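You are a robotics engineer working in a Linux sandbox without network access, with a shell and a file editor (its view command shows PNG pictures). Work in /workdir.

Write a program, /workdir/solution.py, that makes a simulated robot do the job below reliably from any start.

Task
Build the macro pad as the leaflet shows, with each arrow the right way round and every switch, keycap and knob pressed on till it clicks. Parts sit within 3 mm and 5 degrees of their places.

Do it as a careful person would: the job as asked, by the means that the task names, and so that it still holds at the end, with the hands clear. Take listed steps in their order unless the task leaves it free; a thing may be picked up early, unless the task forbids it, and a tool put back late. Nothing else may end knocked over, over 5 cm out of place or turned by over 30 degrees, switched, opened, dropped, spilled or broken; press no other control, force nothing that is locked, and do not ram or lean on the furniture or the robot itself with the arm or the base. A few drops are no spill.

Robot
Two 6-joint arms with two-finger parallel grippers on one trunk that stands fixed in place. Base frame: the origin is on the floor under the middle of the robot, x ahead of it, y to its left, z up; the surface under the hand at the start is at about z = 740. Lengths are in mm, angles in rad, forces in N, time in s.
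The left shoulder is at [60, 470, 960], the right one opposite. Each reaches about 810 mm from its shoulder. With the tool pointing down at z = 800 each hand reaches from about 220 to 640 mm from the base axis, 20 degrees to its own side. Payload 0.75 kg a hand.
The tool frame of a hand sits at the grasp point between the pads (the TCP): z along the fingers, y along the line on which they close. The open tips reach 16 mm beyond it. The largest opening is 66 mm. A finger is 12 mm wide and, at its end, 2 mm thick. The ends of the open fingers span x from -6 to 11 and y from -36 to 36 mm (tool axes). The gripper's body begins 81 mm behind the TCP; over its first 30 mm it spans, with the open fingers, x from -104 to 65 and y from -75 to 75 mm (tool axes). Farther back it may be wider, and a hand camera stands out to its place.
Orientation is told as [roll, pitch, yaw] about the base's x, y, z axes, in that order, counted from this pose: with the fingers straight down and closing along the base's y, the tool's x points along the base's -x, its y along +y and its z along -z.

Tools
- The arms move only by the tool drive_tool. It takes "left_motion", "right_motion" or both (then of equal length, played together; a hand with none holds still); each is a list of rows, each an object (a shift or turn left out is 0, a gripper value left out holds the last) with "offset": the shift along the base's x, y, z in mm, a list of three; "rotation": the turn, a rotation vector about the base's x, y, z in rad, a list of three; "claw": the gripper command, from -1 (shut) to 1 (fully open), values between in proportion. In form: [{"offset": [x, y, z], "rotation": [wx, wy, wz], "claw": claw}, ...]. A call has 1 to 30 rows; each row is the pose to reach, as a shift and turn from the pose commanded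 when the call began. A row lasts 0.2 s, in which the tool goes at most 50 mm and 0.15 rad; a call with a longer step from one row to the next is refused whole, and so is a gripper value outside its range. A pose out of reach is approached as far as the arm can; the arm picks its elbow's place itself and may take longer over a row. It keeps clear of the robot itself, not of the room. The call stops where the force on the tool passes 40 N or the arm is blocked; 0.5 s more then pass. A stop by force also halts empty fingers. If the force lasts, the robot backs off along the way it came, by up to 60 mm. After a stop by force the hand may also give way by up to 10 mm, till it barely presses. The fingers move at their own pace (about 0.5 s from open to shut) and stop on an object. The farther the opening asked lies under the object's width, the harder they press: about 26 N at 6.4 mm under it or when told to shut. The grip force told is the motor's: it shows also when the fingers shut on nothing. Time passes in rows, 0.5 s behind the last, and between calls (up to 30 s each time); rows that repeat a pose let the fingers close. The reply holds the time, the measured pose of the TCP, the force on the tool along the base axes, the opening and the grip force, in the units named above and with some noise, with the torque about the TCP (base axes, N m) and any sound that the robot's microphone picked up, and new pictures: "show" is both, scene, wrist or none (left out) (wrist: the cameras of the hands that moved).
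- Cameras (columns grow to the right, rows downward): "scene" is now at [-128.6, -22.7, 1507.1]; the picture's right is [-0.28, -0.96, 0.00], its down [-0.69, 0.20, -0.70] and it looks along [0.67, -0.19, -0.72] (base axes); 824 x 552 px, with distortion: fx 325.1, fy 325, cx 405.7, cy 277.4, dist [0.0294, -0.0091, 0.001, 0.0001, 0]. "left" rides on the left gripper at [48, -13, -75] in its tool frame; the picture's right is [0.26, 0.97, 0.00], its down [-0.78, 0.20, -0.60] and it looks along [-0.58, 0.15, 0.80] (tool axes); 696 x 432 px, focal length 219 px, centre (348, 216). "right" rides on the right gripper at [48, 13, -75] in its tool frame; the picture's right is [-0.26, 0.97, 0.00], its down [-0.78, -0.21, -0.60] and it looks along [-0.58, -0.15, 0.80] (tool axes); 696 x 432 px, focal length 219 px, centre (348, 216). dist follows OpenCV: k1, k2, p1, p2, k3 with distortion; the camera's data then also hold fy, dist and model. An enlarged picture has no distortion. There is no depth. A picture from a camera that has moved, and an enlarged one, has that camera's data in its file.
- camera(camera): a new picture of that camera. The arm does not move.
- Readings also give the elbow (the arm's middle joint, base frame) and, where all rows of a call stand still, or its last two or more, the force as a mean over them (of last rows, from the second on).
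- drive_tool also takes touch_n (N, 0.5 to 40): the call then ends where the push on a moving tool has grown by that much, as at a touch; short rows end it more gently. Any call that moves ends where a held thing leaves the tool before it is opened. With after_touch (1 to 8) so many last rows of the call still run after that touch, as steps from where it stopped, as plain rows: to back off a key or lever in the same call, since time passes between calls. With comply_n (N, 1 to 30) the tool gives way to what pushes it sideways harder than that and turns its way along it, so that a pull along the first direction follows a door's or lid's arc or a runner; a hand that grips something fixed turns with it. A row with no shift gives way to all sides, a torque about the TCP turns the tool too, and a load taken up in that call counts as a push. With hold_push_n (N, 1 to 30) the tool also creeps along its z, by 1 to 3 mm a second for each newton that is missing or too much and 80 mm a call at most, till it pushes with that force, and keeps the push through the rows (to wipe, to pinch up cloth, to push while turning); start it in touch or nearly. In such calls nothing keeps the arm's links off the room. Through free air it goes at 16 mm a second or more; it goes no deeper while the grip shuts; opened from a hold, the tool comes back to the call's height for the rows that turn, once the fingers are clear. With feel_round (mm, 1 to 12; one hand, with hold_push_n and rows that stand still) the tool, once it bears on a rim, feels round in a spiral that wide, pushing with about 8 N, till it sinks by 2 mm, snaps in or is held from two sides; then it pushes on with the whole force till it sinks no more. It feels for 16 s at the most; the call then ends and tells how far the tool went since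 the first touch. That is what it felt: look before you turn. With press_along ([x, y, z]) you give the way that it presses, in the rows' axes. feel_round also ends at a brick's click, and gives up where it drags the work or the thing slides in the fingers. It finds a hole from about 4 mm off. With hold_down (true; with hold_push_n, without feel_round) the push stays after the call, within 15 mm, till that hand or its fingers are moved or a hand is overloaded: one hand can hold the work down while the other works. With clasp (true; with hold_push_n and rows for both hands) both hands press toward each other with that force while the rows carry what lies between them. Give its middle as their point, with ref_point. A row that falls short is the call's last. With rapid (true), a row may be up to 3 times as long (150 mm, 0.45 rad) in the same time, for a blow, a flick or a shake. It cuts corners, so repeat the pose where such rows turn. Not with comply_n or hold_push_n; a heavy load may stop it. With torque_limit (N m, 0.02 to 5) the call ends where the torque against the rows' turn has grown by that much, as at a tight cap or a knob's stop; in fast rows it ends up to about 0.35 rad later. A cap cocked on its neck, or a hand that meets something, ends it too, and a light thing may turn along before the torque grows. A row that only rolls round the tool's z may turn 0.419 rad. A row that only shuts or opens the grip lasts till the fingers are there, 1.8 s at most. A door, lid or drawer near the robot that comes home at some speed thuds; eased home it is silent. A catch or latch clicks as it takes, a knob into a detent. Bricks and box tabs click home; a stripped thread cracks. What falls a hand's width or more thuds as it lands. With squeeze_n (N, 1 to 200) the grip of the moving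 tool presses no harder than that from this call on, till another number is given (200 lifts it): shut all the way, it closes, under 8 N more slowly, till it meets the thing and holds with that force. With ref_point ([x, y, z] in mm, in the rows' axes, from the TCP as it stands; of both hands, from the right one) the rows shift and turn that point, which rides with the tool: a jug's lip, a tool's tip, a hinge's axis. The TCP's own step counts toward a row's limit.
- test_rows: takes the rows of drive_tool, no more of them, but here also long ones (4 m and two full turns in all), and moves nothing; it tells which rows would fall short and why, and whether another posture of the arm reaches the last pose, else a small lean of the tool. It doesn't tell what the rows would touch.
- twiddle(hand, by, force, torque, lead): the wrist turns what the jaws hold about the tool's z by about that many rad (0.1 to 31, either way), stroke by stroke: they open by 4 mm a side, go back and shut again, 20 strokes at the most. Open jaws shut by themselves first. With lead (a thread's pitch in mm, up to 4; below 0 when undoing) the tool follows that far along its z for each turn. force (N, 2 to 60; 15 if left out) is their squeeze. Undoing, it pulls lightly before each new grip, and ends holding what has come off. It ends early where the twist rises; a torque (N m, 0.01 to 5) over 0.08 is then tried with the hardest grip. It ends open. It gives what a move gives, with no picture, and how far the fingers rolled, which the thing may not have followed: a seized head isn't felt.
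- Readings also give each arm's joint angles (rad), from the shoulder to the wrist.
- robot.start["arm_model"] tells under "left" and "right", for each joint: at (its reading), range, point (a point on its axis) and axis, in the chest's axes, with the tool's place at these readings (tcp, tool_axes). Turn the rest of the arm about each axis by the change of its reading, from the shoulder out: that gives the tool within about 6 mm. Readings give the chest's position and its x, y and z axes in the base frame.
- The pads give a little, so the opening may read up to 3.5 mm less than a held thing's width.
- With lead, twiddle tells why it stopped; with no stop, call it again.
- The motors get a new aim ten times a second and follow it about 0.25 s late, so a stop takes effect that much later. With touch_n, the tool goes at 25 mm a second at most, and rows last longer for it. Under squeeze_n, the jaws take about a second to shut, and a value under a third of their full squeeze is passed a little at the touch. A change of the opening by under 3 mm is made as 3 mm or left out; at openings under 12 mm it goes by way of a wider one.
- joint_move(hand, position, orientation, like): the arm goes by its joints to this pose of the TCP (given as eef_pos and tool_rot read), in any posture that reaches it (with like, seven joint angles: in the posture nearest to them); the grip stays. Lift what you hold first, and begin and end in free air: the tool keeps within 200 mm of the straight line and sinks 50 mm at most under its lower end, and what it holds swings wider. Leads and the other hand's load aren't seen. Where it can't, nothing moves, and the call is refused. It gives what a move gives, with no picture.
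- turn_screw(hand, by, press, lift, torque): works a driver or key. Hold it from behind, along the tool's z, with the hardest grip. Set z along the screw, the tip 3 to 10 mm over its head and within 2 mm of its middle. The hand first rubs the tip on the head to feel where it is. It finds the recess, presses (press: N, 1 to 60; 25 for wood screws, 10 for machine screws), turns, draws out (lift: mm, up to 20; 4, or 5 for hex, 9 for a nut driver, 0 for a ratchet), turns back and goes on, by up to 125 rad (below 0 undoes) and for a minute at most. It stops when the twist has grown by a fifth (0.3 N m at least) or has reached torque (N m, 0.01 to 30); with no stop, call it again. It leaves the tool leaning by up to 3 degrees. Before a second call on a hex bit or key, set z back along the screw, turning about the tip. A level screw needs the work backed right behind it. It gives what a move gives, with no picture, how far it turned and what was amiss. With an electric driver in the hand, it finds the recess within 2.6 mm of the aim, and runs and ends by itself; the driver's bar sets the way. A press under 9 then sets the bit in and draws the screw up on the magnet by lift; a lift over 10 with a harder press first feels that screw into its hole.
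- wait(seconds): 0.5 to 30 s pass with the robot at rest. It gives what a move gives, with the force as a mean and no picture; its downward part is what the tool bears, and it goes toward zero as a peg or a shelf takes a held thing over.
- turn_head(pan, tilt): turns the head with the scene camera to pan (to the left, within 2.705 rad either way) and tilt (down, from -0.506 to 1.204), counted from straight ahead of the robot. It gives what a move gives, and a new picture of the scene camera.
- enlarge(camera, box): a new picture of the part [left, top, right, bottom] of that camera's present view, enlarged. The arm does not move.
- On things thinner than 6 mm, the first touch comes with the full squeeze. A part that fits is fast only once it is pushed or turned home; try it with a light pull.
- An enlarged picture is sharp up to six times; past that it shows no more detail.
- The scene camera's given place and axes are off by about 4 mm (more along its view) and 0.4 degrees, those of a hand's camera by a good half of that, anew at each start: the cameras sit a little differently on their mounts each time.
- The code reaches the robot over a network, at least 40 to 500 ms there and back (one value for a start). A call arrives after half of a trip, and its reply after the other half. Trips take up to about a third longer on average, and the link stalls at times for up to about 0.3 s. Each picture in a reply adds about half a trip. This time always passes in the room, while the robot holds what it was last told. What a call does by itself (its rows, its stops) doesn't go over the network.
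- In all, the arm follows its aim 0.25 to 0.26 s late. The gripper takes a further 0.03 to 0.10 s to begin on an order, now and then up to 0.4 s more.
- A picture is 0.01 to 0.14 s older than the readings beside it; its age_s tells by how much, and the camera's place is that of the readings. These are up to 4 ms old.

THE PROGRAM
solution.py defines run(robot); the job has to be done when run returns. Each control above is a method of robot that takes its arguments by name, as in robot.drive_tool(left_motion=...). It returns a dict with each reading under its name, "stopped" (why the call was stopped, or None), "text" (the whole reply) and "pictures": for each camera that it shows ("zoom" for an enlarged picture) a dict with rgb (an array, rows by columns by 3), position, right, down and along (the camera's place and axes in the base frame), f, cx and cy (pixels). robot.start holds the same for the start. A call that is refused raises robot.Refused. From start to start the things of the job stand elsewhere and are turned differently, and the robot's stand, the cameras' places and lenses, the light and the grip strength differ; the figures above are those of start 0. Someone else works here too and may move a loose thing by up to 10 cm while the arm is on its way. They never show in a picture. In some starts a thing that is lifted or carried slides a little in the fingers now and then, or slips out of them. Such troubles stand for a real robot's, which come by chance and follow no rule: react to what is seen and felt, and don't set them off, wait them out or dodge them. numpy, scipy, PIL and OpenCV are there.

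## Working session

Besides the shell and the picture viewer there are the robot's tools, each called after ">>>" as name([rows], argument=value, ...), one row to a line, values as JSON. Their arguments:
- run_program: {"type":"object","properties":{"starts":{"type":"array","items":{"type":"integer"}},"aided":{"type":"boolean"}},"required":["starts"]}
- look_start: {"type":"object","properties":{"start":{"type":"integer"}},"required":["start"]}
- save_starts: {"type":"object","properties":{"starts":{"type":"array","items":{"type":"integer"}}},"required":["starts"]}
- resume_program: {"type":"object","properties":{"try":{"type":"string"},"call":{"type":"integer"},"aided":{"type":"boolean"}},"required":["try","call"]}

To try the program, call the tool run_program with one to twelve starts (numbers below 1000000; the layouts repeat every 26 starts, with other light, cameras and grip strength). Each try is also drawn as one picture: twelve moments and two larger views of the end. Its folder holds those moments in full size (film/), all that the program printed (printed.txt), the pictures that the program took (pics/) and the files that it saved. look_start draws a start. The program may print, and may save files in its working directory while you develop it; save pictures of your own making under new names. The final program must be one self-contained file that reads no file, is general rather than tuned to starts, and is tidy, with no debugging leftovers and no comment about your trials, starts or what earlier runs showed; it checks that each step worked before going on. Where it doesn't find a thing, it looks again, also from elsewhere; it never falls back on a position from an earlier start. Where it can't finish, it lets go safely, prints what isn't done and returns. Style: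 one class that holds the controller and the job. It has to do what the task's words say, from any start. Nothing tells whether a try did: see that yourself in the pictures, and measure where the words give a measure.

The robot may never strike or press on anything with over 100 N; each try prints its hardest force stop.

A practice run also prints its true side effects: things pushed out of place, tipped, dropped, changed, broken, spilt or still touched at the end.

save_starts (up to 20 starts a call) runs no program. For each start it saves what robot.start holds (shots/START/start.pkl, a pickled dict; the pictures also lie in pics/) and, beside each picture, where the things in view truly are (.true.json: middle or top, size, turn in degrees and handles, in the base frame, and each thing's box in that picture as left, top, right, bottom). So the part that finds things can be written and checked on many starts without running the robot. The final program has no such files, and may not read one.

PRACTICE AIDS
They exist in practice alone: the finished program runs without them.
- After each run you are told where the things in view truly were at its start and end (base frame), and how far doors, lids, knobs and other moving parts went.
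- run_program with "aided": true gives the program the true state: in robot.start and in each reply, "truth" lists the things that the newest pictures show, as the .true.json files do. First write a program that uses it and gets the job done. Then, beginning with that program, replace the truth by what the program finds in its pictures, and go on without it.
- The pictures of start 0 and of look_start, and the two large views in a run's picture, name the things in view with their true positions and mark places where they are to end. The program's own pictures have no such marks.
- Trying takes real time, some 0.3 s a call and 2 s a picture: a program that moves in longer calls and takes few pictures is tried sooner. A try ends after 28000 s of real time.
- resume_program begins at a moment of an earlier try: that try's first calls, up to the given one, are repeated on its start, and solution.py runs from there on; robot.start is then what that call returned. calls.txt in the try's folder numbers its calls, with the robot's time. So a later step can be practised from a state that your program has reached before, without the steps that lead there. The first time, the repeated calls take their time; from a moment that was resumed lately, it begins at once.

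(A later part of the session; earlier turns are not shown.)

>>> run_program(starts=[252,253,254,255,256,257,258,259,260,261,262,263], aided=true)

```text
start 252: the program ran to its end; ended at 966 s after 446 calls; force stops 0; side effects: none; picture: runs/048_start252/film.png
truly, at the start (base frame, mm): macro pad case middle [536.0, 97.0, 750.0], turned 12.0 degrees; keypad circuit board middle [478.0, -96.0, 755.0], turned -41.0 degrees; switch plate middle [314.0, -26.0, 756.0], turned -101.0 degrees; key switch middle [399.0, 248.0, 748.0], turned -138.0 degrees; red keycap middle [592.0, -74.0, 746.0], turned -63.0 degrees; key switch middle [418.0, 183.0, 748.0], turned -75.0 degrees; orange keycap middle [486.0, -10.0, 746.0], turned 71.0 degrees; key switch middle [449.0, 246.0, 748.0], turned -60.0 degrees; yellow keycap middle [529.0, -162.0, 746.0], turned 92.0 degrees; key switch middle [428.0, 131.0, 748.0], turned -53.0 degrees; green keycap middle [420.0, -59.0, 746.0], turned -156.0 degrees; key switch middle [475.0, 182.0, 748.0], turned -89.0 degrees; blue keycap middle [397.0, -202.0, 746.0], turned -149.0 degrees; key switch middle [537.0, 228.0, 748.0], turned -61.0 degrees; purple keycap middle [316.0, -131.0, 746.0], turned -71.0 degrees; gold knob middle [593.0, 197.0, 748.0], turned 142.0 degrees
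truly, at the end (base frame, mm): macro pad case middle [403.0, 38.0, 750.0], turned -39.0 degrees; keypad circuit board middle [405.0, 40.0, 761.0], turned -39.0 degrees; switch plate middle [404.0, 40.0, 756.0], turned -39.0 degrees; key switch middle [378.0, 80.0, 762.0], turned -131.0 degrees; red keycap middle [378.0, 80.0, 769.0], turned -41.0 degrees; key switch middle [380.0, 43.0, 762.0], turned -40.0 degrees; orange keycap middle [397.0, 64.0, 769.0], turned -39.0 degrees; key switch middle [360.0, 59.0, 762.0], turned -41.0 degrees; yellow keycap middle [416.0, 48.0, 769.0], turned 139.0 degrees; key switch middle [397.0, 64.0, 762.0], turned -42.0 degrees; green keycap middle [360.0, 59.0, 769.0], turned -39.0 degrees; key switch middle [399.0, 27.0, 762.0], turned -129.0 degrees; blue keycap middle [380.0, 43.0, 769.0], turned -41.0 degrees; key switch middle [416.0, 48.0, 762.0], turned -40.0 degrees; purple keycap middle [399.0, 27.0, 769.0], turned -40.0 degrees; gold knob middle [444.0, 25.0, 769.0], turned 171.0 degrees
Trouble: the switch has slipped out
Trouble: the board has slipped out
The macro pad is built.
(switch drop in travel)(board drop in settle)B+P+s+s+s+s+s+s+c+c+c+c+c+c+k+k+ real 1609

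start 253: the program ran to its end; ended at 1214 s after 501 calls; force stops 0; side effects: none; picture: runs/048_start253/film.png
truly, at the start (base frame, mm): macro pad case middle [479.0, -26.0, 750.0], turned 166.0 degrees; keypad circuit board middle [445.0, 152.0, 765.0], turned -106.0 degrees; switch plate middle [309.0, -83.0, 756.0], turned -93.0 degrees; key switch middle [414.0, 198.0, 748.0], turned -78.0 degrees; red keycap middle [434.0, -172.0, 746.0], turned -104.0 degrees; orange keycap middle [530.0, -114.0, 746.0], turned -64.0 degrees; yellow keycap middle [493.0, -162.0, 746.0], turned -114.0 degrees; green keycap middle [429.0, -119.0, 746.0], turned -81.0 degrees; key switch middle [549.0, 184.0, 748.0], turned -96.0 degrees; blue keycap middle [478.0, -207.0, 746.0], turned 119.0 degrees; key switch middle [517.0, 68.0, 748.0], turned -121.0 degrees; purple keycap middle [432.0, -214.0, 746.0], turned 81.0 degrees; gold knob middle [571.0, 148.0, 748.0], turned -2.0 degrees; silver knob middle [537.0, -190.0, 748.0], turned 37.0 degrees; plate rest middle [309.0, -83.0, 747.0], turned -93.0 degrees; board rest middle [330.0, 85.0, 747.0], turned -90.0 degrees
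truly, at the end (base frame, mm): macro pad case middle [422.0, -7.0, 750.0], turned -59.0 degrees; keypad circuit board middle [424.0, -5.0, 761.0], turned -59.0 degrees; switch plate middle [424.0, -5.0, 756.0], turned -59.0 degrees; key switch middle [389.0, 27.0, 762.0], turned -149.0 degrees; red keycap middle [412.0, 41.0, 769.0], turned -149.0 degrees; orange keycap middle [425.0, 19.0, 769.0], turned -60.0 degrees; yellow keycap middle [438.0, -2.0, 769.0], turned -150.0 degrees; green keycap middle [389.0, 27.0, 769.0], turned -60.0 degrees; key switch middle [415.0, -16.0, 762.0], turned -149.0 degrees; blue keycap middle [402.0, 6.0, 769.0], turned -60.0 degrees; key switch middle [402.0, 6.0, 762.0], turned -149.0 degrees; purple keycap middle [415.0, -16.0, 769.0], turned -58.0 degrees; gold knob middle [456.0, -33.0, 769.0], turned -82.0 degrees; silver knob middle [433.0, -47.0, 769.0], turned 42.0 degrees; fan shroud middle [343.0, 510.0, 758.0], turned -90.0 degrees; scorched fan middle [335.0, 320.0, 750.0], turned -90.0 degrees
Trouble: the blue has slipped out
Trouble: the red has slipped out
Trouble: the red has slipped out
The macro pad is built.
B+P+s+s+s+s+s+s+c+c(cap drop in settle)c+c+c+c+c(cap drop in feel_in)(cap drop in fly)c+k+k+ real 1951

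start 254: the program ran to its end; ended at 1478 s after 673 calls; force stops 0; side effects: none; picture: runs/048_start254/film.png
truly, at the start (base frame, mm): macro pad case middle [460.0, 88.0, 750.0], turned -21.0 degrees; keypad circuit board middle [485.0, -91.0, 756.0], turned 22.0 degrees; switch plate middle [304.0, 36.0, 756.0], turned -95.0 degrees; key switch middle [382.0, 215.0, 748.0], turned 116.0 degrees; key switch middle [503.0, 196.0, 748.0], turned -117.0 degrees; orange keycap middle [466.0, -52.0, 746.0], turned 102.0 degrees; key switch middle [361.0, 276.0, 748.0], turned -114.0 degrees; yellow keycap middle [527.0, -125.0, 746.0], turned 112.0 degrees; key switch middle [465.0, 174.0, 748.0], turned -65.0 degrees; green keycap middle [377.0, -39.0, 746.0], turned -103.0 degrees; key switch middle [577.0, 267.0, 748.0], turned -126.0 degrees; blue keycap middle [483.0, -224.0, 746.0], turned -145.0 degrees; key switch middle [497.0, 284.0, 748.0], turned -114.0 degrees; purple keycap middle [390.0, -104.0, 746.0], turned -77.0 degrees; gold knob middle [563.0, 200.0, 748.0], turned 137.0 degrees; silver knob middle [587.0, -88.0, 748.0], turned -99.0 degrees
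truly, at the end (base frame, mm): macro pad case middle [391.0, 43.0, 750.0], turned -91.0 degrees; keypad circuit board middle [394.0, 43.0, 761.0], turned -91.0 degrees; switch plate middle [394.0, 43.0, 756.0], turned -91.0 degrees; key switch middle [408.0, 89.0, 762.0], turned -3.0 degrees; red keycap middle [408.0, 89.0, 769.0], turned -91.0 degrees; key switch middle [381.0, 39.0, 762.0], turned 180.0 degrees; orange keycap middle [408.0, 64.0, 769.0], turned -91.0 degrees; key switch middle [381.0, 89.0, 762.0], turned 179.0 degrees; yellow keycap middle [408.0, 39.0, 769.0], turned -180.0 degrees; key switch middle [408.0, 39.0, 762.0], turned -91.0 degrees; green keycap middle [381.0, 89.0, 769.0], turned -91.0 degrees; key switch middle [408.0, 64.0, 762.0], turned 178.0 degrees; blue keycap middle [381.0, 64.0, 769.0], turned -90.0 degrees; key switch middle [381.0, 64.0, 762.0], turned 179.0 degrees; purple keycap middle [381.0, 39.0, 769.0], turned -90.0 degrees; gold knob middle [407.0, 3.0, 769.0], turned 112.0 degrees
Trouble: the switch has slipped out
Trouble: the switch has slipped out
Trouble: the blue has slipped out
Trouble: the orange has slipped out
Trouble: the yellow is not where it was
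Trouble: the silver does not find its seat
The macro pad is built.
B+P+s(switch drop in settle)!(switch drop in fly)!s+s+s+s+(cap drop in fly)c-c+c(cap drop in feel_in)c+c+c+c+c+k-!kkkk+ real 2451

start 255: the program ran to its end; ended at 1158 s after 529 calls; force stops 0; side effects: none; picture: runs/048_start255/film.png
truly, at the start (base frame, mm): macro pad case middle [525.0, -118.0, 750.0], turned -147.0 degrees; keypad circuit board middle [410.0, 54.0, 765.0], turned -93.0 degrees; switch plate middle [336.0, -205.0, 756.0], turned -105.0 degrees; key switch middle [436.0, -18.0, 748.0], turned -118.0 degrees; red keycap middle [528.0, -240.0, 746.0], turned 84.0 degrees; key switch middle [384.0, 22.0, 748.0], turned -60.0 degrees; orange keycap middle [580.0, -234.0, 746.0], turned -52.0 degrees; yellow keycap middle [446.0, -329.0, 746.0], turned -109.0 degrees; green keycap middle [407.0, -175.0, 746.0], turned 163.0 degrees; key switch middle [576.0, 74.0, 748.0], turned -126.0 degrees; blue keycap middle [492.0, -276.0, 746.0], turned -84.0 degrees; key switch middle [483.0, 20.0, 748.0], turned -132.0 degrees; purple keycap middle [384.0, -322.0, 746.0], turned -97.0 degrees; gold knob middle [603.0, 170.0, 748.0], turned -160.0 degrees; silver knob middle [588.0, -304.0, 748.0], turned -44.0 degrees; plate rest middle [336.0, -205.0, 747.0], turned -105.0 degrees
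truly, at the end (base frame, mm): macro pad case middle [457.0, -153.0, 750.0], turned -76.0 degrees; keypad circuit board middle [459.0, -153.0, 761.0], turned -76.0 degrees; switch plate middle [459.0, -153.0, 756.0], turned -76.0 degrees; red keycap middle [461.0, -105.0, 769.0], turned -166.0 degrees; key switch middle [473.0, -153.0, 762.0], turned -76.0 degrees; orange keycap middle [467.0, -129.0, 769.0], turned -77.0 degrees; yellow keycap middle [473.0, -153.0, 769.0], turned 13.0 degrees; green keycap middle [435.0, -111.0, 769.0], turned -75.0 degrees; key switch middle [467.0, -129.0, 762.0], turned -167.0 degrees; blue keycap middle [441.0, -136.0, 769.0], turned -76.0 degrees; key switch middle [441.0, -136.0, 762.0], turned -77.0 degrees; purple keycap middle [447.0, -160.0, 769.0], turned -76.0 degrees; gold knob middle [482.0, -188.0, 769.0], turned -151.0 degrees; silver knob middle [456.0, -195.0, 769.0], turned -123.0 degrees; fan shroud middle [343.0, 410.0, 758.0], turned -90.0 degrees; green plug middle [297.0, -394.0, 748.0], turned 90.0 degrees
Trouble: the case has slipped out
Trouble: the switch has slipped out
Trouble: the switch has slipped out
Trouble: the switch has slipped out
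The macro pad is built.
B+P+(case drop in move_pad)s(switch drop in press)s+(switch drop in let_go)s+s(switch drop in feel_in)!s+s+s+c+c+c+c+c+c+k+k+ real 1872

start 256: the program ran to its end; ended at 1178 s after 558 calls; force stops 0; side effects: none; picture: runs/048_start256/film.png
truly, at the start (base frame, mm): macro pad case middle [549.0, 18.0, 750.0], turned 84.0 degrees; keypad circuit board middle [414.0, -40.0, 749.0], turned -86.0 degrees; switch plate middle [315.0, -111.0, 756.0], turned -89.0 degrees; key switch middle [414.0, 81.0, 748.0], turned -64.0 degrees; red keycap middle [537.0, -124.0, 746.0], turned -8.0 degrees; key switch middle [419.0, 172.0, 748.0], turned -115.0 degrees; orange keycap middle [454.0, -14.0, 746.0], turned -99.0 degrees; key switch middle [555.0, 123.0, 748.0], turned -113.0 degrees; yellow keycap middle [579.0, -166.0, 746.0], turned -160.0 degrees; key switch middle [590.0, 143.0, 748.0], turned -77.0 degrees; green keycap middle [378.0, -102.0, 746.0], turned 12.0 degrees; key switch middle [456.0, 219.0, 748.0], turned -94.0 degrees; blue keycap middle [486.0, -138.0, 746.0], turned 8.0 degrees; key switch middle [480.0, 51.0, 748.0], turned -88.0 degrees; purple keycap middle [438.0, -207.0, 746.0], turned -27.0 degrees; gold knob middle [626.0, 209.0, 748.0], turned -52.0 degrees
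truly, at the end (base frame, mm): macro pad case middle [409.0, 24.0, 750.0], turned 35.0 degrees; keypad circuit board middle [408.0, 25.0, 761.0], turned 35.0 degrees; switch plate middle [408.0, 26.0, 756.0], turned 35.0 degrees; key switch middle [378.0, -12.0, 762.0], turned 123.0 degrees; red keycap middle [362.0, 10.0, 769.0], turned 34.0 degrees; key switch middle [403.0, 39.0, 762.0], turned -145.0 degrees; orange keycap middle [383.0, 25.0, 769.0], turned 34.0 degrees; key switch middle [398.0, 2.0, 762.0], turned -144.0 degrees; yellow keycap middle [403.0, 39.0, 769.0], turned -146.0 degrees; key switch middle [362.0, 10.0, 762.0], turned 126.0 degrees; green keycap middle [378.0, -12.0, 769.0], turned 34.0 degrees; key switch middle [419.0, 17.0, 762.0], turned 125.0 degrees; blue keycap middle [398.0, 2.0, 769.0], turned 34.0 degrees; key switch middle [383.0, 25.0, 762.0], turned -54.0 degrees; purple keycap middle [419.0, 17.0, 769.0], turned 34.0 degrees; gold knob middle [433.0, 59.0, 769.0], turned -157.0 degrees
Trouble: the case has slipped out
Trouble: the switch has slipped out
Trouble: the switch has slipped out
The macro pad is built.
(case drop in move_pad)B-B-B+P+s+s+s+s+s(switch drop in settle)!s(switch drop in feel_in)!c+c+c+c+c+c+kkk+k+ real 1935

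start 257: the program ran to its end; ended at 871 s after 425 calls; force stops 0; side effects: none; picture: runs/048_start257/film.png
truly, at the start (base frame, mm): macro pad case middle [491.0, 6.0, 750.0], turned 156.0 degrees; keypad circuit board middle [447.0, -155.0, 749.0], turned 117.0 degrees; switch plate middle [316.0, -57.0, 756.0], turned -94.0 degrees; key switch middle [397.0, 174.0, 748.0], turned -64.0 degrees; red keycap middle [529.0, -95.0, 746.0], turned -104.0 degrees; key switch middle [422.0, 121.0, 748.0], turned -62.0 degrees; orange keycap middle [473.0, -109.0, 746.0], turned 33.0 degrees; key switch middle [563.0, 172.0, 748.0], turned -69.0 degrees; yellow keycap middle [599.0, -191.0, 746.0], turned 62.0 degrees; key switch middle [593.0, 120.0, 748.0], turned -62.0 degrees; green keycap middle [346.0, -146.0, 746.0], turned -1.0 degrees; key switch middle [420.0, 220.0, 748.0], turned -60.0 degrees; blue keycap middle [390.0, -99.0, 746.0], turned -121.0 degrees; key switch middle [541.0, 121.0, 748.0], turned -112.0 degrees; purple keycap middle [392.0, -180.0, 746.0], turned 50.0 degrees; gold knob middle [635.0, 110.0, 748.0], turned 78.0 degrees
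truly, at the end (base frame, mm): macro pad case middle [399.0, 20.0, 750.0], turned 93.0 degrees; keypad circuit board middle [396.0, 20.0, 761.0], turned 93.0 degrees; switch plate middle [396.0, 20.0, 756.0], turned 93.0 degrees; key switch middle [383.0, 24.0, 762.0], turned -87.0 degrees; red keycap middle [385.0, -26.0, 769.0], turned -87.0 degrees; key switch middle [412.0, -25.0, 762.0], turned -177.0 degrees; orange keycap middle [384.0, -1.0, 769.0], turned 93.0 degrees; key switch middle [385.0, -26.0, 762.0], turned -87.0 degrees; yellow keycap middle [383.0, 24.0, 769.0], turned -177.0 degrees; key switch middle [384.0, -1.0, 762.0], turned 6.0 degrees; green keycap middle [412.0, -25.0, 769.0], turned 92.0 degrees; key switch middle [411.0, 0.0, 762.0], turned -178.0 degrees; blue keycap middle [411.0, 0.0, 769.0], turned 92.0 degrees; key switch middle [410.0, 25.0, 762.0], turned -177.0 degrees; purple keycap middle [410.0, 25.0, 769.0], turned 92.0 degrees; gold knob middle [381.0, 59.0, 769.0], turned 151.0 degrees
Trouble: the case has slipped out
Trouble: the orange has slipped out
The macro pad is built.
B+(case drop in move_pad)P+s+s-!s+s+s+s+c+(cap drop in let_go)c+c+c+c+c+k+k+ real 1540

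start 258: the program ran to its end; ended at 1569 s after 686 calls; force stops 0; side effects: none; picture: runs/048_start258/film.png
truly, at the start (base frame, mm): macro pad case middle [528.0, 72.0, 750.0], turned -121.0 degrees; keypad circuit board middle [333.0, 143.0, 764.0], turned -13.0 degrees; switch plate middle [305.0, -68.0, 756.0], turned -79.0 degrees; key switch middle [349.0, 230.0, 748.0], turned -57.0 degrees; red keycap middle [468.0, -93.0, 746.0], turned -148.0 degrees; orange keycap middle [496.0, -38.0, 746.0], turned 6.0 degrees; key switch middle [407.0, 259.0, 748.0], turned -64.0 degrees; yellow keycap middle [505.0, -173.0, 746.0], turned 148.0 degrees; key switch middle [412.0, 74.0, 748.0], turned -64.0 degrees; green keycap middle [413.0, -39.0, 746.0], turned -50.0 degrees; key switch middle [566.0, 249.0, 748.0], turned -76.0 degrees; blue keycap middle [356.0, -174.0, 746.0], turned 148.0 degrees; key switch middle [576.0, 211.0, 748.0], turned 152.0 degrees; purple keycap middle [422.0, -146.0, 746.0], turned 56.0 degrees; gold knob middle [648.0, 271.0, 748.0], turned 37.0 degrees; silver knob middle [606.0, -46.0, 748.0], turned -85.0 degrees
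truly, at the end (base frame, mm): macro pad case middle [386.0, 29.0, 750.0], turned 27.0 degrees; keypad circuit board middle [386.0, 31.0, 761.0], turned 27.0 degrees; switch plate middle [386.0, 31.0, 756.0], turned 27.0 degrees; red keycap middle [339.0, 22.0, 769.0], turned -153.0 degrees; key switch middle [395.0, 21.0, 762.0], turned -63.0 degrees; orange keycap middle [361.0, 34.0, 769.0], turned 27.0 degrees; key switch middle [339.0, 22.0, 762.0], turned -60.0 degrees; yellow keycap middle [383.0, 45.0, 769.0], turned 27.0 degrees; green keycap middle [351.0, -2.0, 769.0], turned 26.0 degrees; key switch middle [383.0, 45.0, 762.0], turned -154.0 degrees; blue keycap middle [373.0, 9.0, 769.0], turned 26.0 degrees; key switch middle [351.0, -2.0, 762.0], turned 118.0 degrees; purple keycap middle [395.0, 21.0, 769.0], turned 26.0 degrees; gold knob middle [415.0, 61.0, 769.0], turned 60.0 degrees; silver knob middle [428.0, 37.0, 769.0], turned -29.0 degrees; scorched fan middle [335.0, 370.0, 750.0], turned -90.0 degrees
Trouble: the case has slipped out
Trouble: the switch has slipped out
Trouble: the orange has slipped out
Trouble: the yellow has slipped out
Trouble: the hand does not get to its place
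Trouble: the hand does not get to its place
Trouble: the hand does not get to its place
Trouble: the hand does not get to its place
Trouble: the gold does not find its seat
The macro pad is built.
B+(case drop in move_pad)P+s+s+s(switch drop in settle)!s+s+s+c+c(cap drop in settle)c+c+c+c+c(cap drop in settle)c+kkkk+k-! real 2598

start 259: the program ran to its end; ended at 1291 s after 583 calls; force stops 0; side effects: none; picture: runs/048_start259/film.png
truly, at the start (base frame, mm): macro pad case middle [460.0, 67.0, 750.0], turned -80.0 degrees; keypad circuit board middle [352.0, 258.0, 759.0], turned -74.0 degrees; switch plate middle [324.0, 17.0, 756.0], turned -89.0 degrees; key switch middle [491.0, 321.0, 748.0], turned -126.0 degrees; red keycap middle [599.0, -14.0, 746.0], turned -79.0 degrees; orange keycap middle [454.0, -50.0, 746.0], turned -76.0 degrees; key switch middle [583.0, 194.0, 748.0], turned -113.0 degrees; yellow keycap middle [611.0, -61.0, 746.0], turned 108.0 degrees; key switch middle [552.0, 133.0, 748.0], turned -75.0 degrees; green keycap middle [396.0, -69.0, 746.0], turned 38.0 degrees; key switch middle [459.0, 219.0, 748.0], turned -87.0 degrees; blue keycap middle [496.0, -106.0, 746.0], turned -176.0 degrees; key switch middle [495.0, 273.0, 748.0], turned -99.0 degrees; purple keycap middle [418.0, -130.0, 746.0], turned 128.0 degrees; gold knob middle [639.0, 197.0, 748.0], turned -64.0 degrees; silver knob middle [592.0, 62.0, 748.0], turned -51.0 degrees
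truly, at the end (base frame, mm): macro pad case middle [393.0, 54.0, 750.0], turned -76.0 degrees; keypad circuit board middle [395.0, 54.0, 761.0], turned -76.0 degrees; switch plate middle [395.0, 54.0, 756.0], turned -76.0 degrees; key switch middle [377.0, 72.0, 762.0], turned -165.0 degrees; red keycap middle [397.0, 102.0, 769.0], turned -76.0 degrees; key switch middle [409.0, 54.0, 762.0], turned -167.0 degrees; orange keycap middle [403.0, 78.0, 769.0], turned -75.0 degrees; key switch middle [383.0, 47.0, 762.0], turned -167.0 degrees; yellow keycap middle [409.0, 54.0, 769.0], turned -75.0 degrees; key switch middle [397.0, 102.0, 762.0], turned 13.0 degrees; green keycap middle [371.0, 96.0, 769.0], turned -76.0 degrees; key switch middle [403.0, 78.0, 762.0], turned -166.0 degrees; blue keycap middle [377.0, 72.0, 769.0], turned -77.0 degrees; key switch middle [371.0, 96.0, 762.0], turned -167.0 degrees; purple keycap middle [383.0, 47.0, 769.0], turned -76.0 degrees; gold knob middle [418.0, 19.0, 769.0], turned -33.0 degrees
Trouble: the case has slipped out
Trouble: the switch has slipped out
Trouble: the switch is not where it was
Trouble: the switch has slipped out
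Trouble: stopped in row 7 (left hand): the held thing left the tool; the commanded pose is now the measured one
The macro pad is built.
B+P+(case drop in move_pad)s+s(switch drop in settle)!s+s(switch drop in feel_in)!s+s+c+c+c+c+c+c+k+k+ real 2171

start 260: the program ran to its end; ended at 1227 s after 578 calls; force stops 0; side effects: none; picture: runs/048_start260/film.png
truly, at the start (base frame, mm): macro pad case middle [520.0, -60.0, 750.0], turned -145.0 degrees; keypad circuit board middle [389.0, -315.0, 749.0], turned 157.0 degrees; switch plate middle [338.0, -146.0, 756.0], turned -78.0 degrees; key switch middle [338.0, 86.0, 748.0], turned -123.0 degrees; red keycap middle [602.0, -211.0, 746.0], turned -87.0 degrees; key switch middle [377.0, 59.0, 748.0], turned -100.0 degrees; orange keycap middle [559.0, -158.0, 746.0], turned 74.0 degrees; key switch middle [462.0, 75.0, 748.0], turned -88.0 degrees; yellow keycap middle [500.0, -217.0, 746.0], turned 22.0 degrees; key switch middle [405.0, -47.0, 748.0], turned -119.0 degrees; green keycap middle [425.0, -188.0, 746.0], turned -156.0 degrees; key switch middle [509.0, 85.0, 748.0], turned -72.0 degrees; blue keycap middle [451.0, -297.0, 746.0], turned 90.0 degrees; key switch middle [424.0, 68.0, 748.0], turned -70.0 degrees; purple keycap middle [382.0, -262.0, 746.0], turned 100.0 degrees; gold knob middle [563.0, 117.0, 748.0], turned 20.0 degrees
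truly, at the end (base frame, mm): macro pad case middle [462.0, -120.0, 750.0], turned -168.0 degrees; keypad circuit board middle [463.0, -122.0, 761.0], turned -168.0 degrees; switch plate middle [463.0, -122.0, 756.0], turned -168.0 degrees; key switch middle [481.0, -104.0, 762.0], turned -77.0 degrees; red keycap middle [511.0, -125.0, 769.0], turned -79.0 degrees; key switch middle [486.0, -130.0, 762.0], turned -75.0 degrees; orange keycap middle [486.0, -130.0, 769.0], turned -167.0 degrees; key switch middle [462.0, -136.0, 762.0], turned -168.0 degrees; yellow keycap middle [462.0, -136.0, 769.0], turned 12.0 degrees; key switch middle [505.0, -99.0, 762.0], turned -168.0 degrees; green keycap middle [505.0, -99.0, 769.0], turned -168.0 degrees; key switch middle [456.0, -109.0, 762.0], turned 103.0 degrees; blue keycap middle [481.0, -104.0, 769.0], turned -168.0 degrees; key switch middle [511.0, -125.0, 762.0], turned -167.0 degrees; purple keycap middle [456.0, -109.0, 769.0], turned -168.0 degrees; gold knob middle [427.0, -143.0, 769.0], turned -175.0 degrees
Trouble: the board has slipped out
Trouble: the board is not where it was
Trouble: the switch is not where it was
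Trouble: the switch has slipped out
Trouble: the blue has slipped out
The macro pad is built.
(board drop in let_go)B+P+s+s+s+s+s(switch drop in feel_in)s+s+c+c(cap drop in settle)c+c+c+c+c+k+k+ real 2086

start 261: the program ran to its end; ended at 847 s after 376 calls; force stops 0; side effects: none; picture: runs/048_start261/film.png
truly, at the start (base frame, mm): macro pad case middle [466.0, 1.0, 750.0], turned -103.0 degrees; keypad circuit board middle [450.0, 195.0, 764.0], turned 175.0 degrees; switch plate middle [310.0, -56.0, 756.0], turned -80.0 degrees; key switch middle [398.0, 220.0, 748.0], turned -111.0 degrees; red keycap middle [595.0, -95.0, 746.0], turned -78.0 degrees; key switch middle [398.0, 169.0, 748.0], turned -102.0 degrees; orange keycap middle [439.0, -133.0, 746.0], turned 65.0 degrees; yellow keycap middle [534.0, -134.0, 746.0], turned -127.0 degrees; key switch middle [447.0, 159.0, 748.0], turned -102.0 degrees; green keycap middle [482.0, -155.0, 746.0], turned 82.0 degrees; blue keycap middle [430.0, -197.0, 746.0], turned -130.0 degrees; key switch middle [496.0, 148.0, 748.0], turned -102.0 degrees; purple keycap middle [468.0, -238.0, 746.0], turned 141.0 degrees; gold knob middle [552.0, 70.0, 748.0], turned 70.0 degrees; silver knob middle [555.0, -88.0, 748.0], turned -60.0 degrees; plate rest middle [310.0, -56.0, 747.0], turned -80.0 degrees
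truly, at the end (base frame, mm): macro pad case middle [399.0, -24.0, 750.0], turned -90.0 degrees; keypad circuit board middle [402.0, -23.0, 761.0], turned -90.0 degrees; switch plate middle [402.0, -23.0, 756.0], turned -90.0 degrees; key switch middle [388.0, -27.0, 762.0], turned 90.0 degrees; red keycap middle [416.0, 23.0, 769.0], turned -1.0 degrees; key switch middle [388.0, -2.0, 762.0], turned 179.0 degrees; orange keycap middle [415.0, -2.0, 769.0], turned -91.0 degrees; yellow keycap middle [415.0, -27.0, 769.0], turned -90.0 degrees; key switch middle [415.0, -27.0, 762.0], turned -91.0 degrees; green keycap middle [389.0, 23.0, 769.0], turned -91.0 degrees; key switch middle [416.0, 23.0, 762.0], turned 88.0 degrees; blue keycap middle [388.0, -2.0, 769.0], turned -91.0 degrees; key switch middle [415.0, -2.0, 762.0], turned 178.0 degrees; purple keycap middle [388.0, -27.0, 769.0], turned -91.0 degrees; gold knob middle [415.0, -63.0, 769.0], turned 27.0 degrees; silver knob middle [388.0, -63.0, 769.0], turned -128.0 degrees
The macro pad is built.
B+P+s+s+s+s+s+s+c+c+c+c+c+c+k-!k+ real 1451

start 262: the program ran to its end; ended at 1043 s after 505 calls; force stops 0; side effects: none; picture: runs/048_start262/film.png
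truly, at the start (base frame, mm): macro pad case middle [535.0, 80.0, 750.0], turned -145.0 degrees; keypad circuit board middle [349.0, 139.0, 760.0], turned 133.0 degrees; switch plate middle [299.0, -68.0, 756.0], turned -94.0 degrees; key switch middle [407.0, 239.0, 748.0], turned -100.0 degrees; red keycap middle [568.0, -48.0, 746.0], turned -71.0 degrees; key switch middle [403.0, 147.0, 748.0], turned -104.0 degrees; orange keycap middle [396.0, 18.0, 746.0], turned -6.0 degrees; key switch middle [471.0, 220.0, 748.0], turned -97.0 degrees; yellow keycap middle [423.0, -195.0, 746.0], turned 60.0 degrees; key switch middle [458.0, 187.0, 748.0], turned -83.0 degrees; green keycap middle [479.0, -155.0, 746.0], turned 178.0 degrees; key switch middle [572.0, 242.0, 748.0], turned -61.0 degrees; blue keycap middle [571.0, -101.0, 746.0], turned -7.0 degrees; key switch middle [533.0, 229.0, 748.0], turned -100.0 degrees; purple keycap middle [466.0, -53.0, 746.0], turned -58.0 degrees; gold knob middle [586.0, 200.0, 748.0], turned -165.0 degrees
truly, at the end (base frame, mm): macro pad case middle [386.0, 29.0, 750.0], turned 1.0 degrees; keypad circuit board middle [387.0, 31.0, 761.0], turned 1.0 degrees; switch plate middle [387.0, 32.0, 756.0], turned 1.0 degrees; key switch middle [366.0, 18.0, 762.0], turned -87.0 degrees; red keycap middle [340.0, 45.0, 769.0], turned -91.0 degrees; key switch middle [390.0, 45.0, 762.0], turned -180.0 degrees; orange keycap middle [365.0, 45.0, 769.0], turned 1.0 degrees; key switch middle [365.0, 45.0, 762.0], turned -91.0 degrees; yellow keycap middle [390.0, 45.0, 769.0], turned -89.0 degrees; key switch middle [391.0, 18.0, 762.0], turned -88.0 degrees; green keycap middle [341.0, 18.0, 769.0], turned 0.0 degrees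; key switch middle [340.0, 45.0, 762.0], turned -89.0 degrees; blue keycap middle [366.0, 18.0, 769.0], turned -1.0 degrees; key switch middle [341.0, 18.0, 762.0], turned -88.0 degrees; purple keycap middle [391.0, 18.0, 769.0], turned 0.0 degrees; gold knob middle [426.0, 45.0, 769.0], turned 100.0 degrees
Trouble: the case has slipped out
Trouble: the switch has slipped out
Trouble: the switch has slipped out
Trouble: the silver has slipped out
The macro pad is built.
B+(case drop in move_pad)P+s+s(switch drop in feel_in)s+(switch drop in let_go)s+s+s+s-!c+c+c+c+c+c+k-!k(knob drop in settle)k+ real 1780

start 263: the program ran to its end; ended at 1102 s after 512 calls; force stops 0; side effects: none; picture: runs/048_start263/film.png
truly, at the start (base frame, mm): macro pad case middle [451.0, -55.0, 750.0], turned 2.0 degrees; keypad circuit board middle [492.0, 64.0, 765.0], turned 92.0 degrees; switch plate middle [327.0, -243.0, 756.0], turned -101.0 degrees; key switch middle [416.0, 123.0, 748.0], turned -60.0 degrees; red keycap middle [416.0, -219.0, 746.0], turned -33.0 degrees; key switch middle [405.0, 42.0, 748.0], turned -57.0 degrees; orange keycap middle [622.0, -237.0, 746.0], turned 37.0 degrees; key switch middle [470.0, 85.0, 748.0], turned -90.0 degrees; yellow keycap middle [569.0, -237.0, 746.0], turned 39.0 degrees; key switch middle [470.0, 35.0, 748.0], turned -90.0 degrees; green keycap middle [557.0, -138.0, 746.0], turned 64.0 degrees; blue keycap middle [495.0, -317.0, 746.0], turned -57.0 degrees; purple keycap middle [405.0, -261.0, 746.0], turned -74.0 degrees; gold knob middle [558.0, 107.0, 748.0], turned 108.0 degrees; silver knob middle [474.0, -191.0, 748.0], turned -56.0 degrees; plate rest middle [327.0, -243.0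, 747.0], turned -101.0 degrees
truly, at the end (base frame, mm): macro pad case middle [431.0, -77.0, 750.0], turned -28.0 degrees; keypad circuit board middle [433.0, -74.0, 761.0], turned -28.0 degrees; switch plate middle [433.0, -74.0, 756.0], turned -28.0 degrees; key switch middle [430.0, -88.0, 762.0], turned 153.0 degrees; red keycap middle [399.0, -41.0, 769.0], turned -117.0 degrees; key switch middle [408.0, -76.0, 762.0], turned -119.0 degrees; orange keycap middle [421.0, -52.0, 769.0], turned -28.0 degrees; key switch middle [386.0, -65.0, 762.0], turned -115.0 degrees; yellow keycap middle [443.0, -64.0, 769.0], turned -29.0 degrees; key switch middle [399.0, -41.0, 762.0], turned -26.0 degrees; green keycap middle [386.0, -65.0, 769.0], turned -29.0 degrees; key switch middle [421.0, -52.0, 762.0], turned -118.0 degrees; blue keycap middle [408.0, -76.0, 769.0], turned -27.0 degrees; key switch middle [443.0, -64.0, 762.0], turned -117.0 degrees; purple keycap middle [430.0, -88.0, 769.0], turned -27.0 degrees; gold knob middle [475.0, -81.0, 769.0], turned 86.0 degrees
Trouble: the case has slipped out
Trouble: the switch is not where it was
Trouble: the switch has slipped out
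Trouble: the switch has slipped out
Trouble: the silver has slipped out
The macro pad is built.
B+P+(case drop in move_pad)s+s+s+s+(switch drop in let_go)s+(switch drop in let_go)s-!c+c+c+c+c+c+(knob drop in fly)k+k+ real 1820
```

View /workdir/runs/048_start258/film.png

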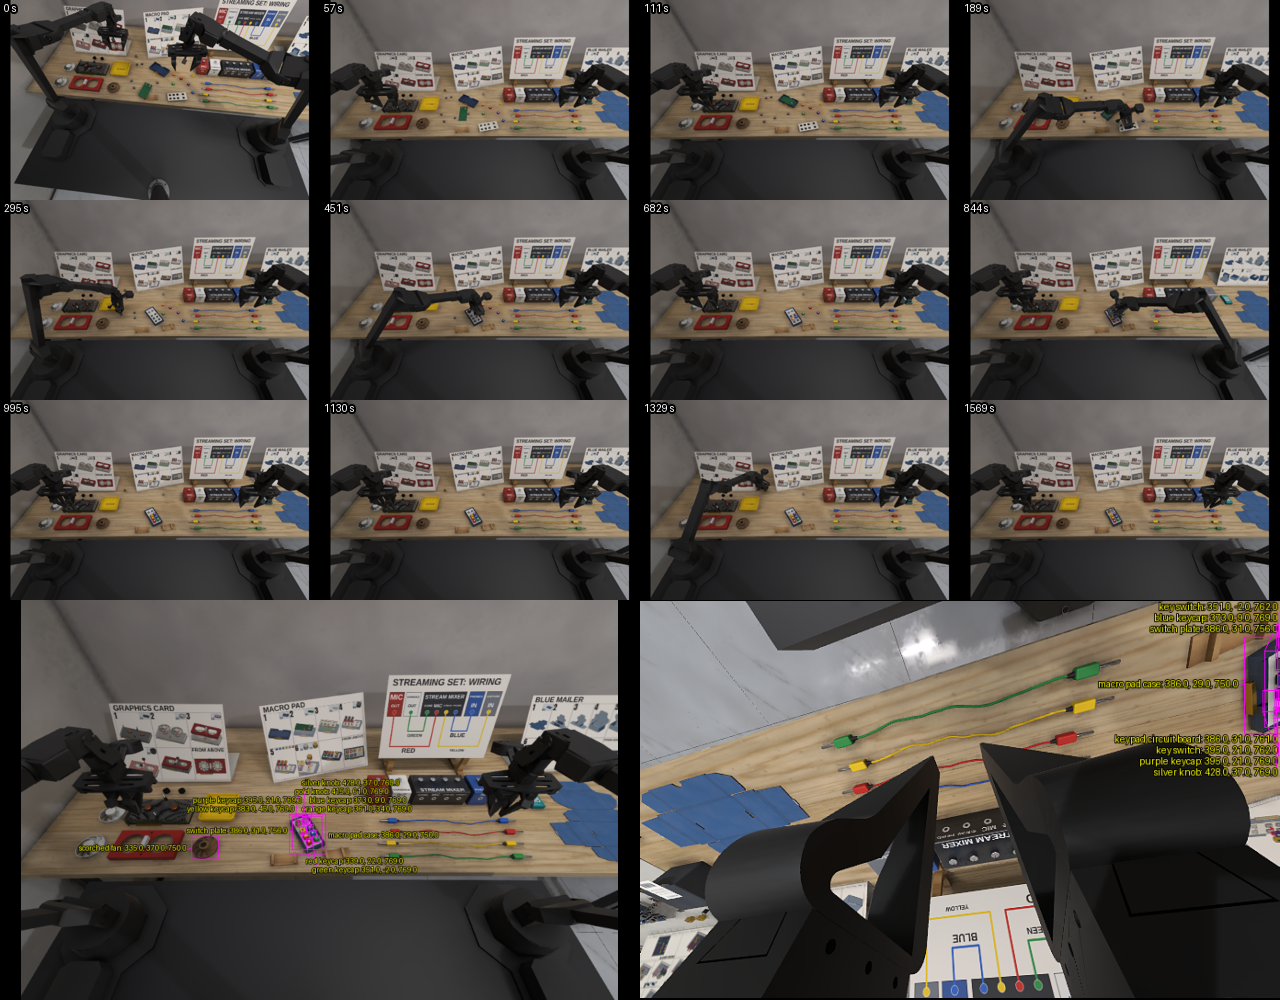

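```bash
cd /workdir; cp -r src src_v13; grep -n -B7 -A1 "does not get to" runs/048_start258/log.txt | cut -c1-190 | head -70
```

```text
689-[450 960s] inspect yellow [376.  43. 767.] True ([377.0, 42.0, 769.0], 26) true ([381.0, 41.0, 770.0], 27, -159.0)
690-[450 960s] take yellow left ROUGH tool tilt 0.0 lean 0.0 cost 23.6 at [377.  45. 764.] -65 tilt 26 stop None
691-      drv 451 [ 1.   1.2  1.5 -0.2 -0.4 -0.1] F [3.  0.5 0.9] o 66.1
692-      drv 452 [-1.8  1.1 -1.4  0.1  0.3  0.2] F [ 0.7 -0.1  1.7] o 31.5
693-     fit 453 72 0.63 253 [ 0.3 -0.4  0.3  0.  -0.3 -0.5] sd [2.3 2.3 1.2 1.1 1.  3.5]
694-      drv 454 [ 0.3  0.3  0.8 -0.2 -0.1 -0.1] F [ 0.4 -0.8  1.2] o 31.5
695-      drv 455 [ 0.9 -2.2  6.5 -0.8 -0.4 -0.6] F [-1.5  1.9 13.8] o 31.1
696:[455 988s] MISHAP the hand does not get to its place
697-[455 988s] RECOVER
--
733-     fit 472 72 0.48 89 [ 0.3  0.1  0.5 -0.2  0.1 -0.1] sd [0.6 0.8 1.3 1.3 1.  0.9]
734-[472 1026s] inspect yellow [379.  41. 767.] True ([378.0, 41.0, 769.0], 26) true ([382.0, 40.0, 770.0], 27, -159.0)
735-[472 1026s] take yellow right ROUGH tool tilt 0.3 lean -0.3 cost 24.0 at [378.  44. 764.] -65 tilt 26 stop None
736-      drv 473 [ 0.9  1.2  0.9 -0.1 -0.1 -0.1] F [0.4 0.7 0.6] o 40.9
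737-     fit 474 72 0.57 255 [ 1.   0.   0.8  0.3  0.  -0.4] sd [2.3 2.3 1.3 1.3 1.  3.6]
738-      drv 475 [-1.   0.  -0.4  0.   0.2  0. ] F [-0.6 -0.8  2.2] o 40.9
739-      drv 476 [ 0.8  2.9 12.8  0.8 -0.5 -0.1] F [-4.6 -7.4 19. ] o 41.6
740:[476 1049s] MISHAP the hand does not get to its place
741-[476 1049s] RECOVER
--
779-[494 1090s] take yellow left ROUGH tool tilt 0.47 lean 0.13 cost 25.3 at [378.  44. 765.] -66 tilt 26 stop None
780-      drv 495 [-1.2 -0.3  0.6 -0.2 -0.5 -0.2] F [1.6 0.5 0.1] o 66.1
781-      drv 496 [-0.6  0.  -2.4  0.3  0.  -0.1] F [-1.5  1.1  1.6] o 31.5
782-     fit 497 72 0.67 218 [-0.1 -2.1  0.9  0.3 -0.4 -0.6] sd [2.3 2.3 0.7 1.1 0.8 3.5]
783-      drv 498 [-0.5 -0.9  0.  -0.3 -0.2 -0.1] F [ 0.7 -1.1  0.4] o 31.5
784-      drv 499 [ 1.4 -3.3  8.9 -0.7 -0.4  0.2] F [-2.1  2.3 10.6] o 31.1
785-      drv 500 [ 1.9 -3.8  8.1 -0.8 -0.8 -0.4] F [-4.9  4.7 20.6] o 30.4
786:[500 1121s] MISHAP the hand does not get to its place
787-[500 1121s] RECOVER
--
824-[517 1161s] inspect yellow [379.  41. 767.] True ([378.0, 42.0, 770.0], 26) true ([382.0, 40.0, 770.0], 27, -159.0)
825-[517 1161s] take yellow right ROUGH tool tilt 0.33 lean 0.29 cost 25.1 at [379.  44. 765.] -66 tilt 26 stop None
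826-      drv 519 [-0.   0.5  0.1 -0.2 -0.1 -0.2] F [-0.1  0.5  0.1] o 40.9
827-     fit 520 72 0.66 255 [-0.7  0.6  0.3  0.2 -0.1 -0.2] sd [2.3 2.3 0.8 1.  0.8 3.5]
828-      drv 521 [-0.1  0.2  0.2  0.  -0.   0. ] F [-0.9 -0.8  3.2] o 40.9
829-      drv 522 [ 1.9  3.7  9.9  1.  -0.4 -0.4] F [-0.6 -1.5 10.3] o 40.6
830-      drv 523 [ 1.7  2.6  9.7  1.  -0.3 -0. ] F [-0.6  0.4 14.4] o 40.2
831:[523 1189s] MISHAP the hand does not get to its place
832-[523 1189s] RECOVER
```

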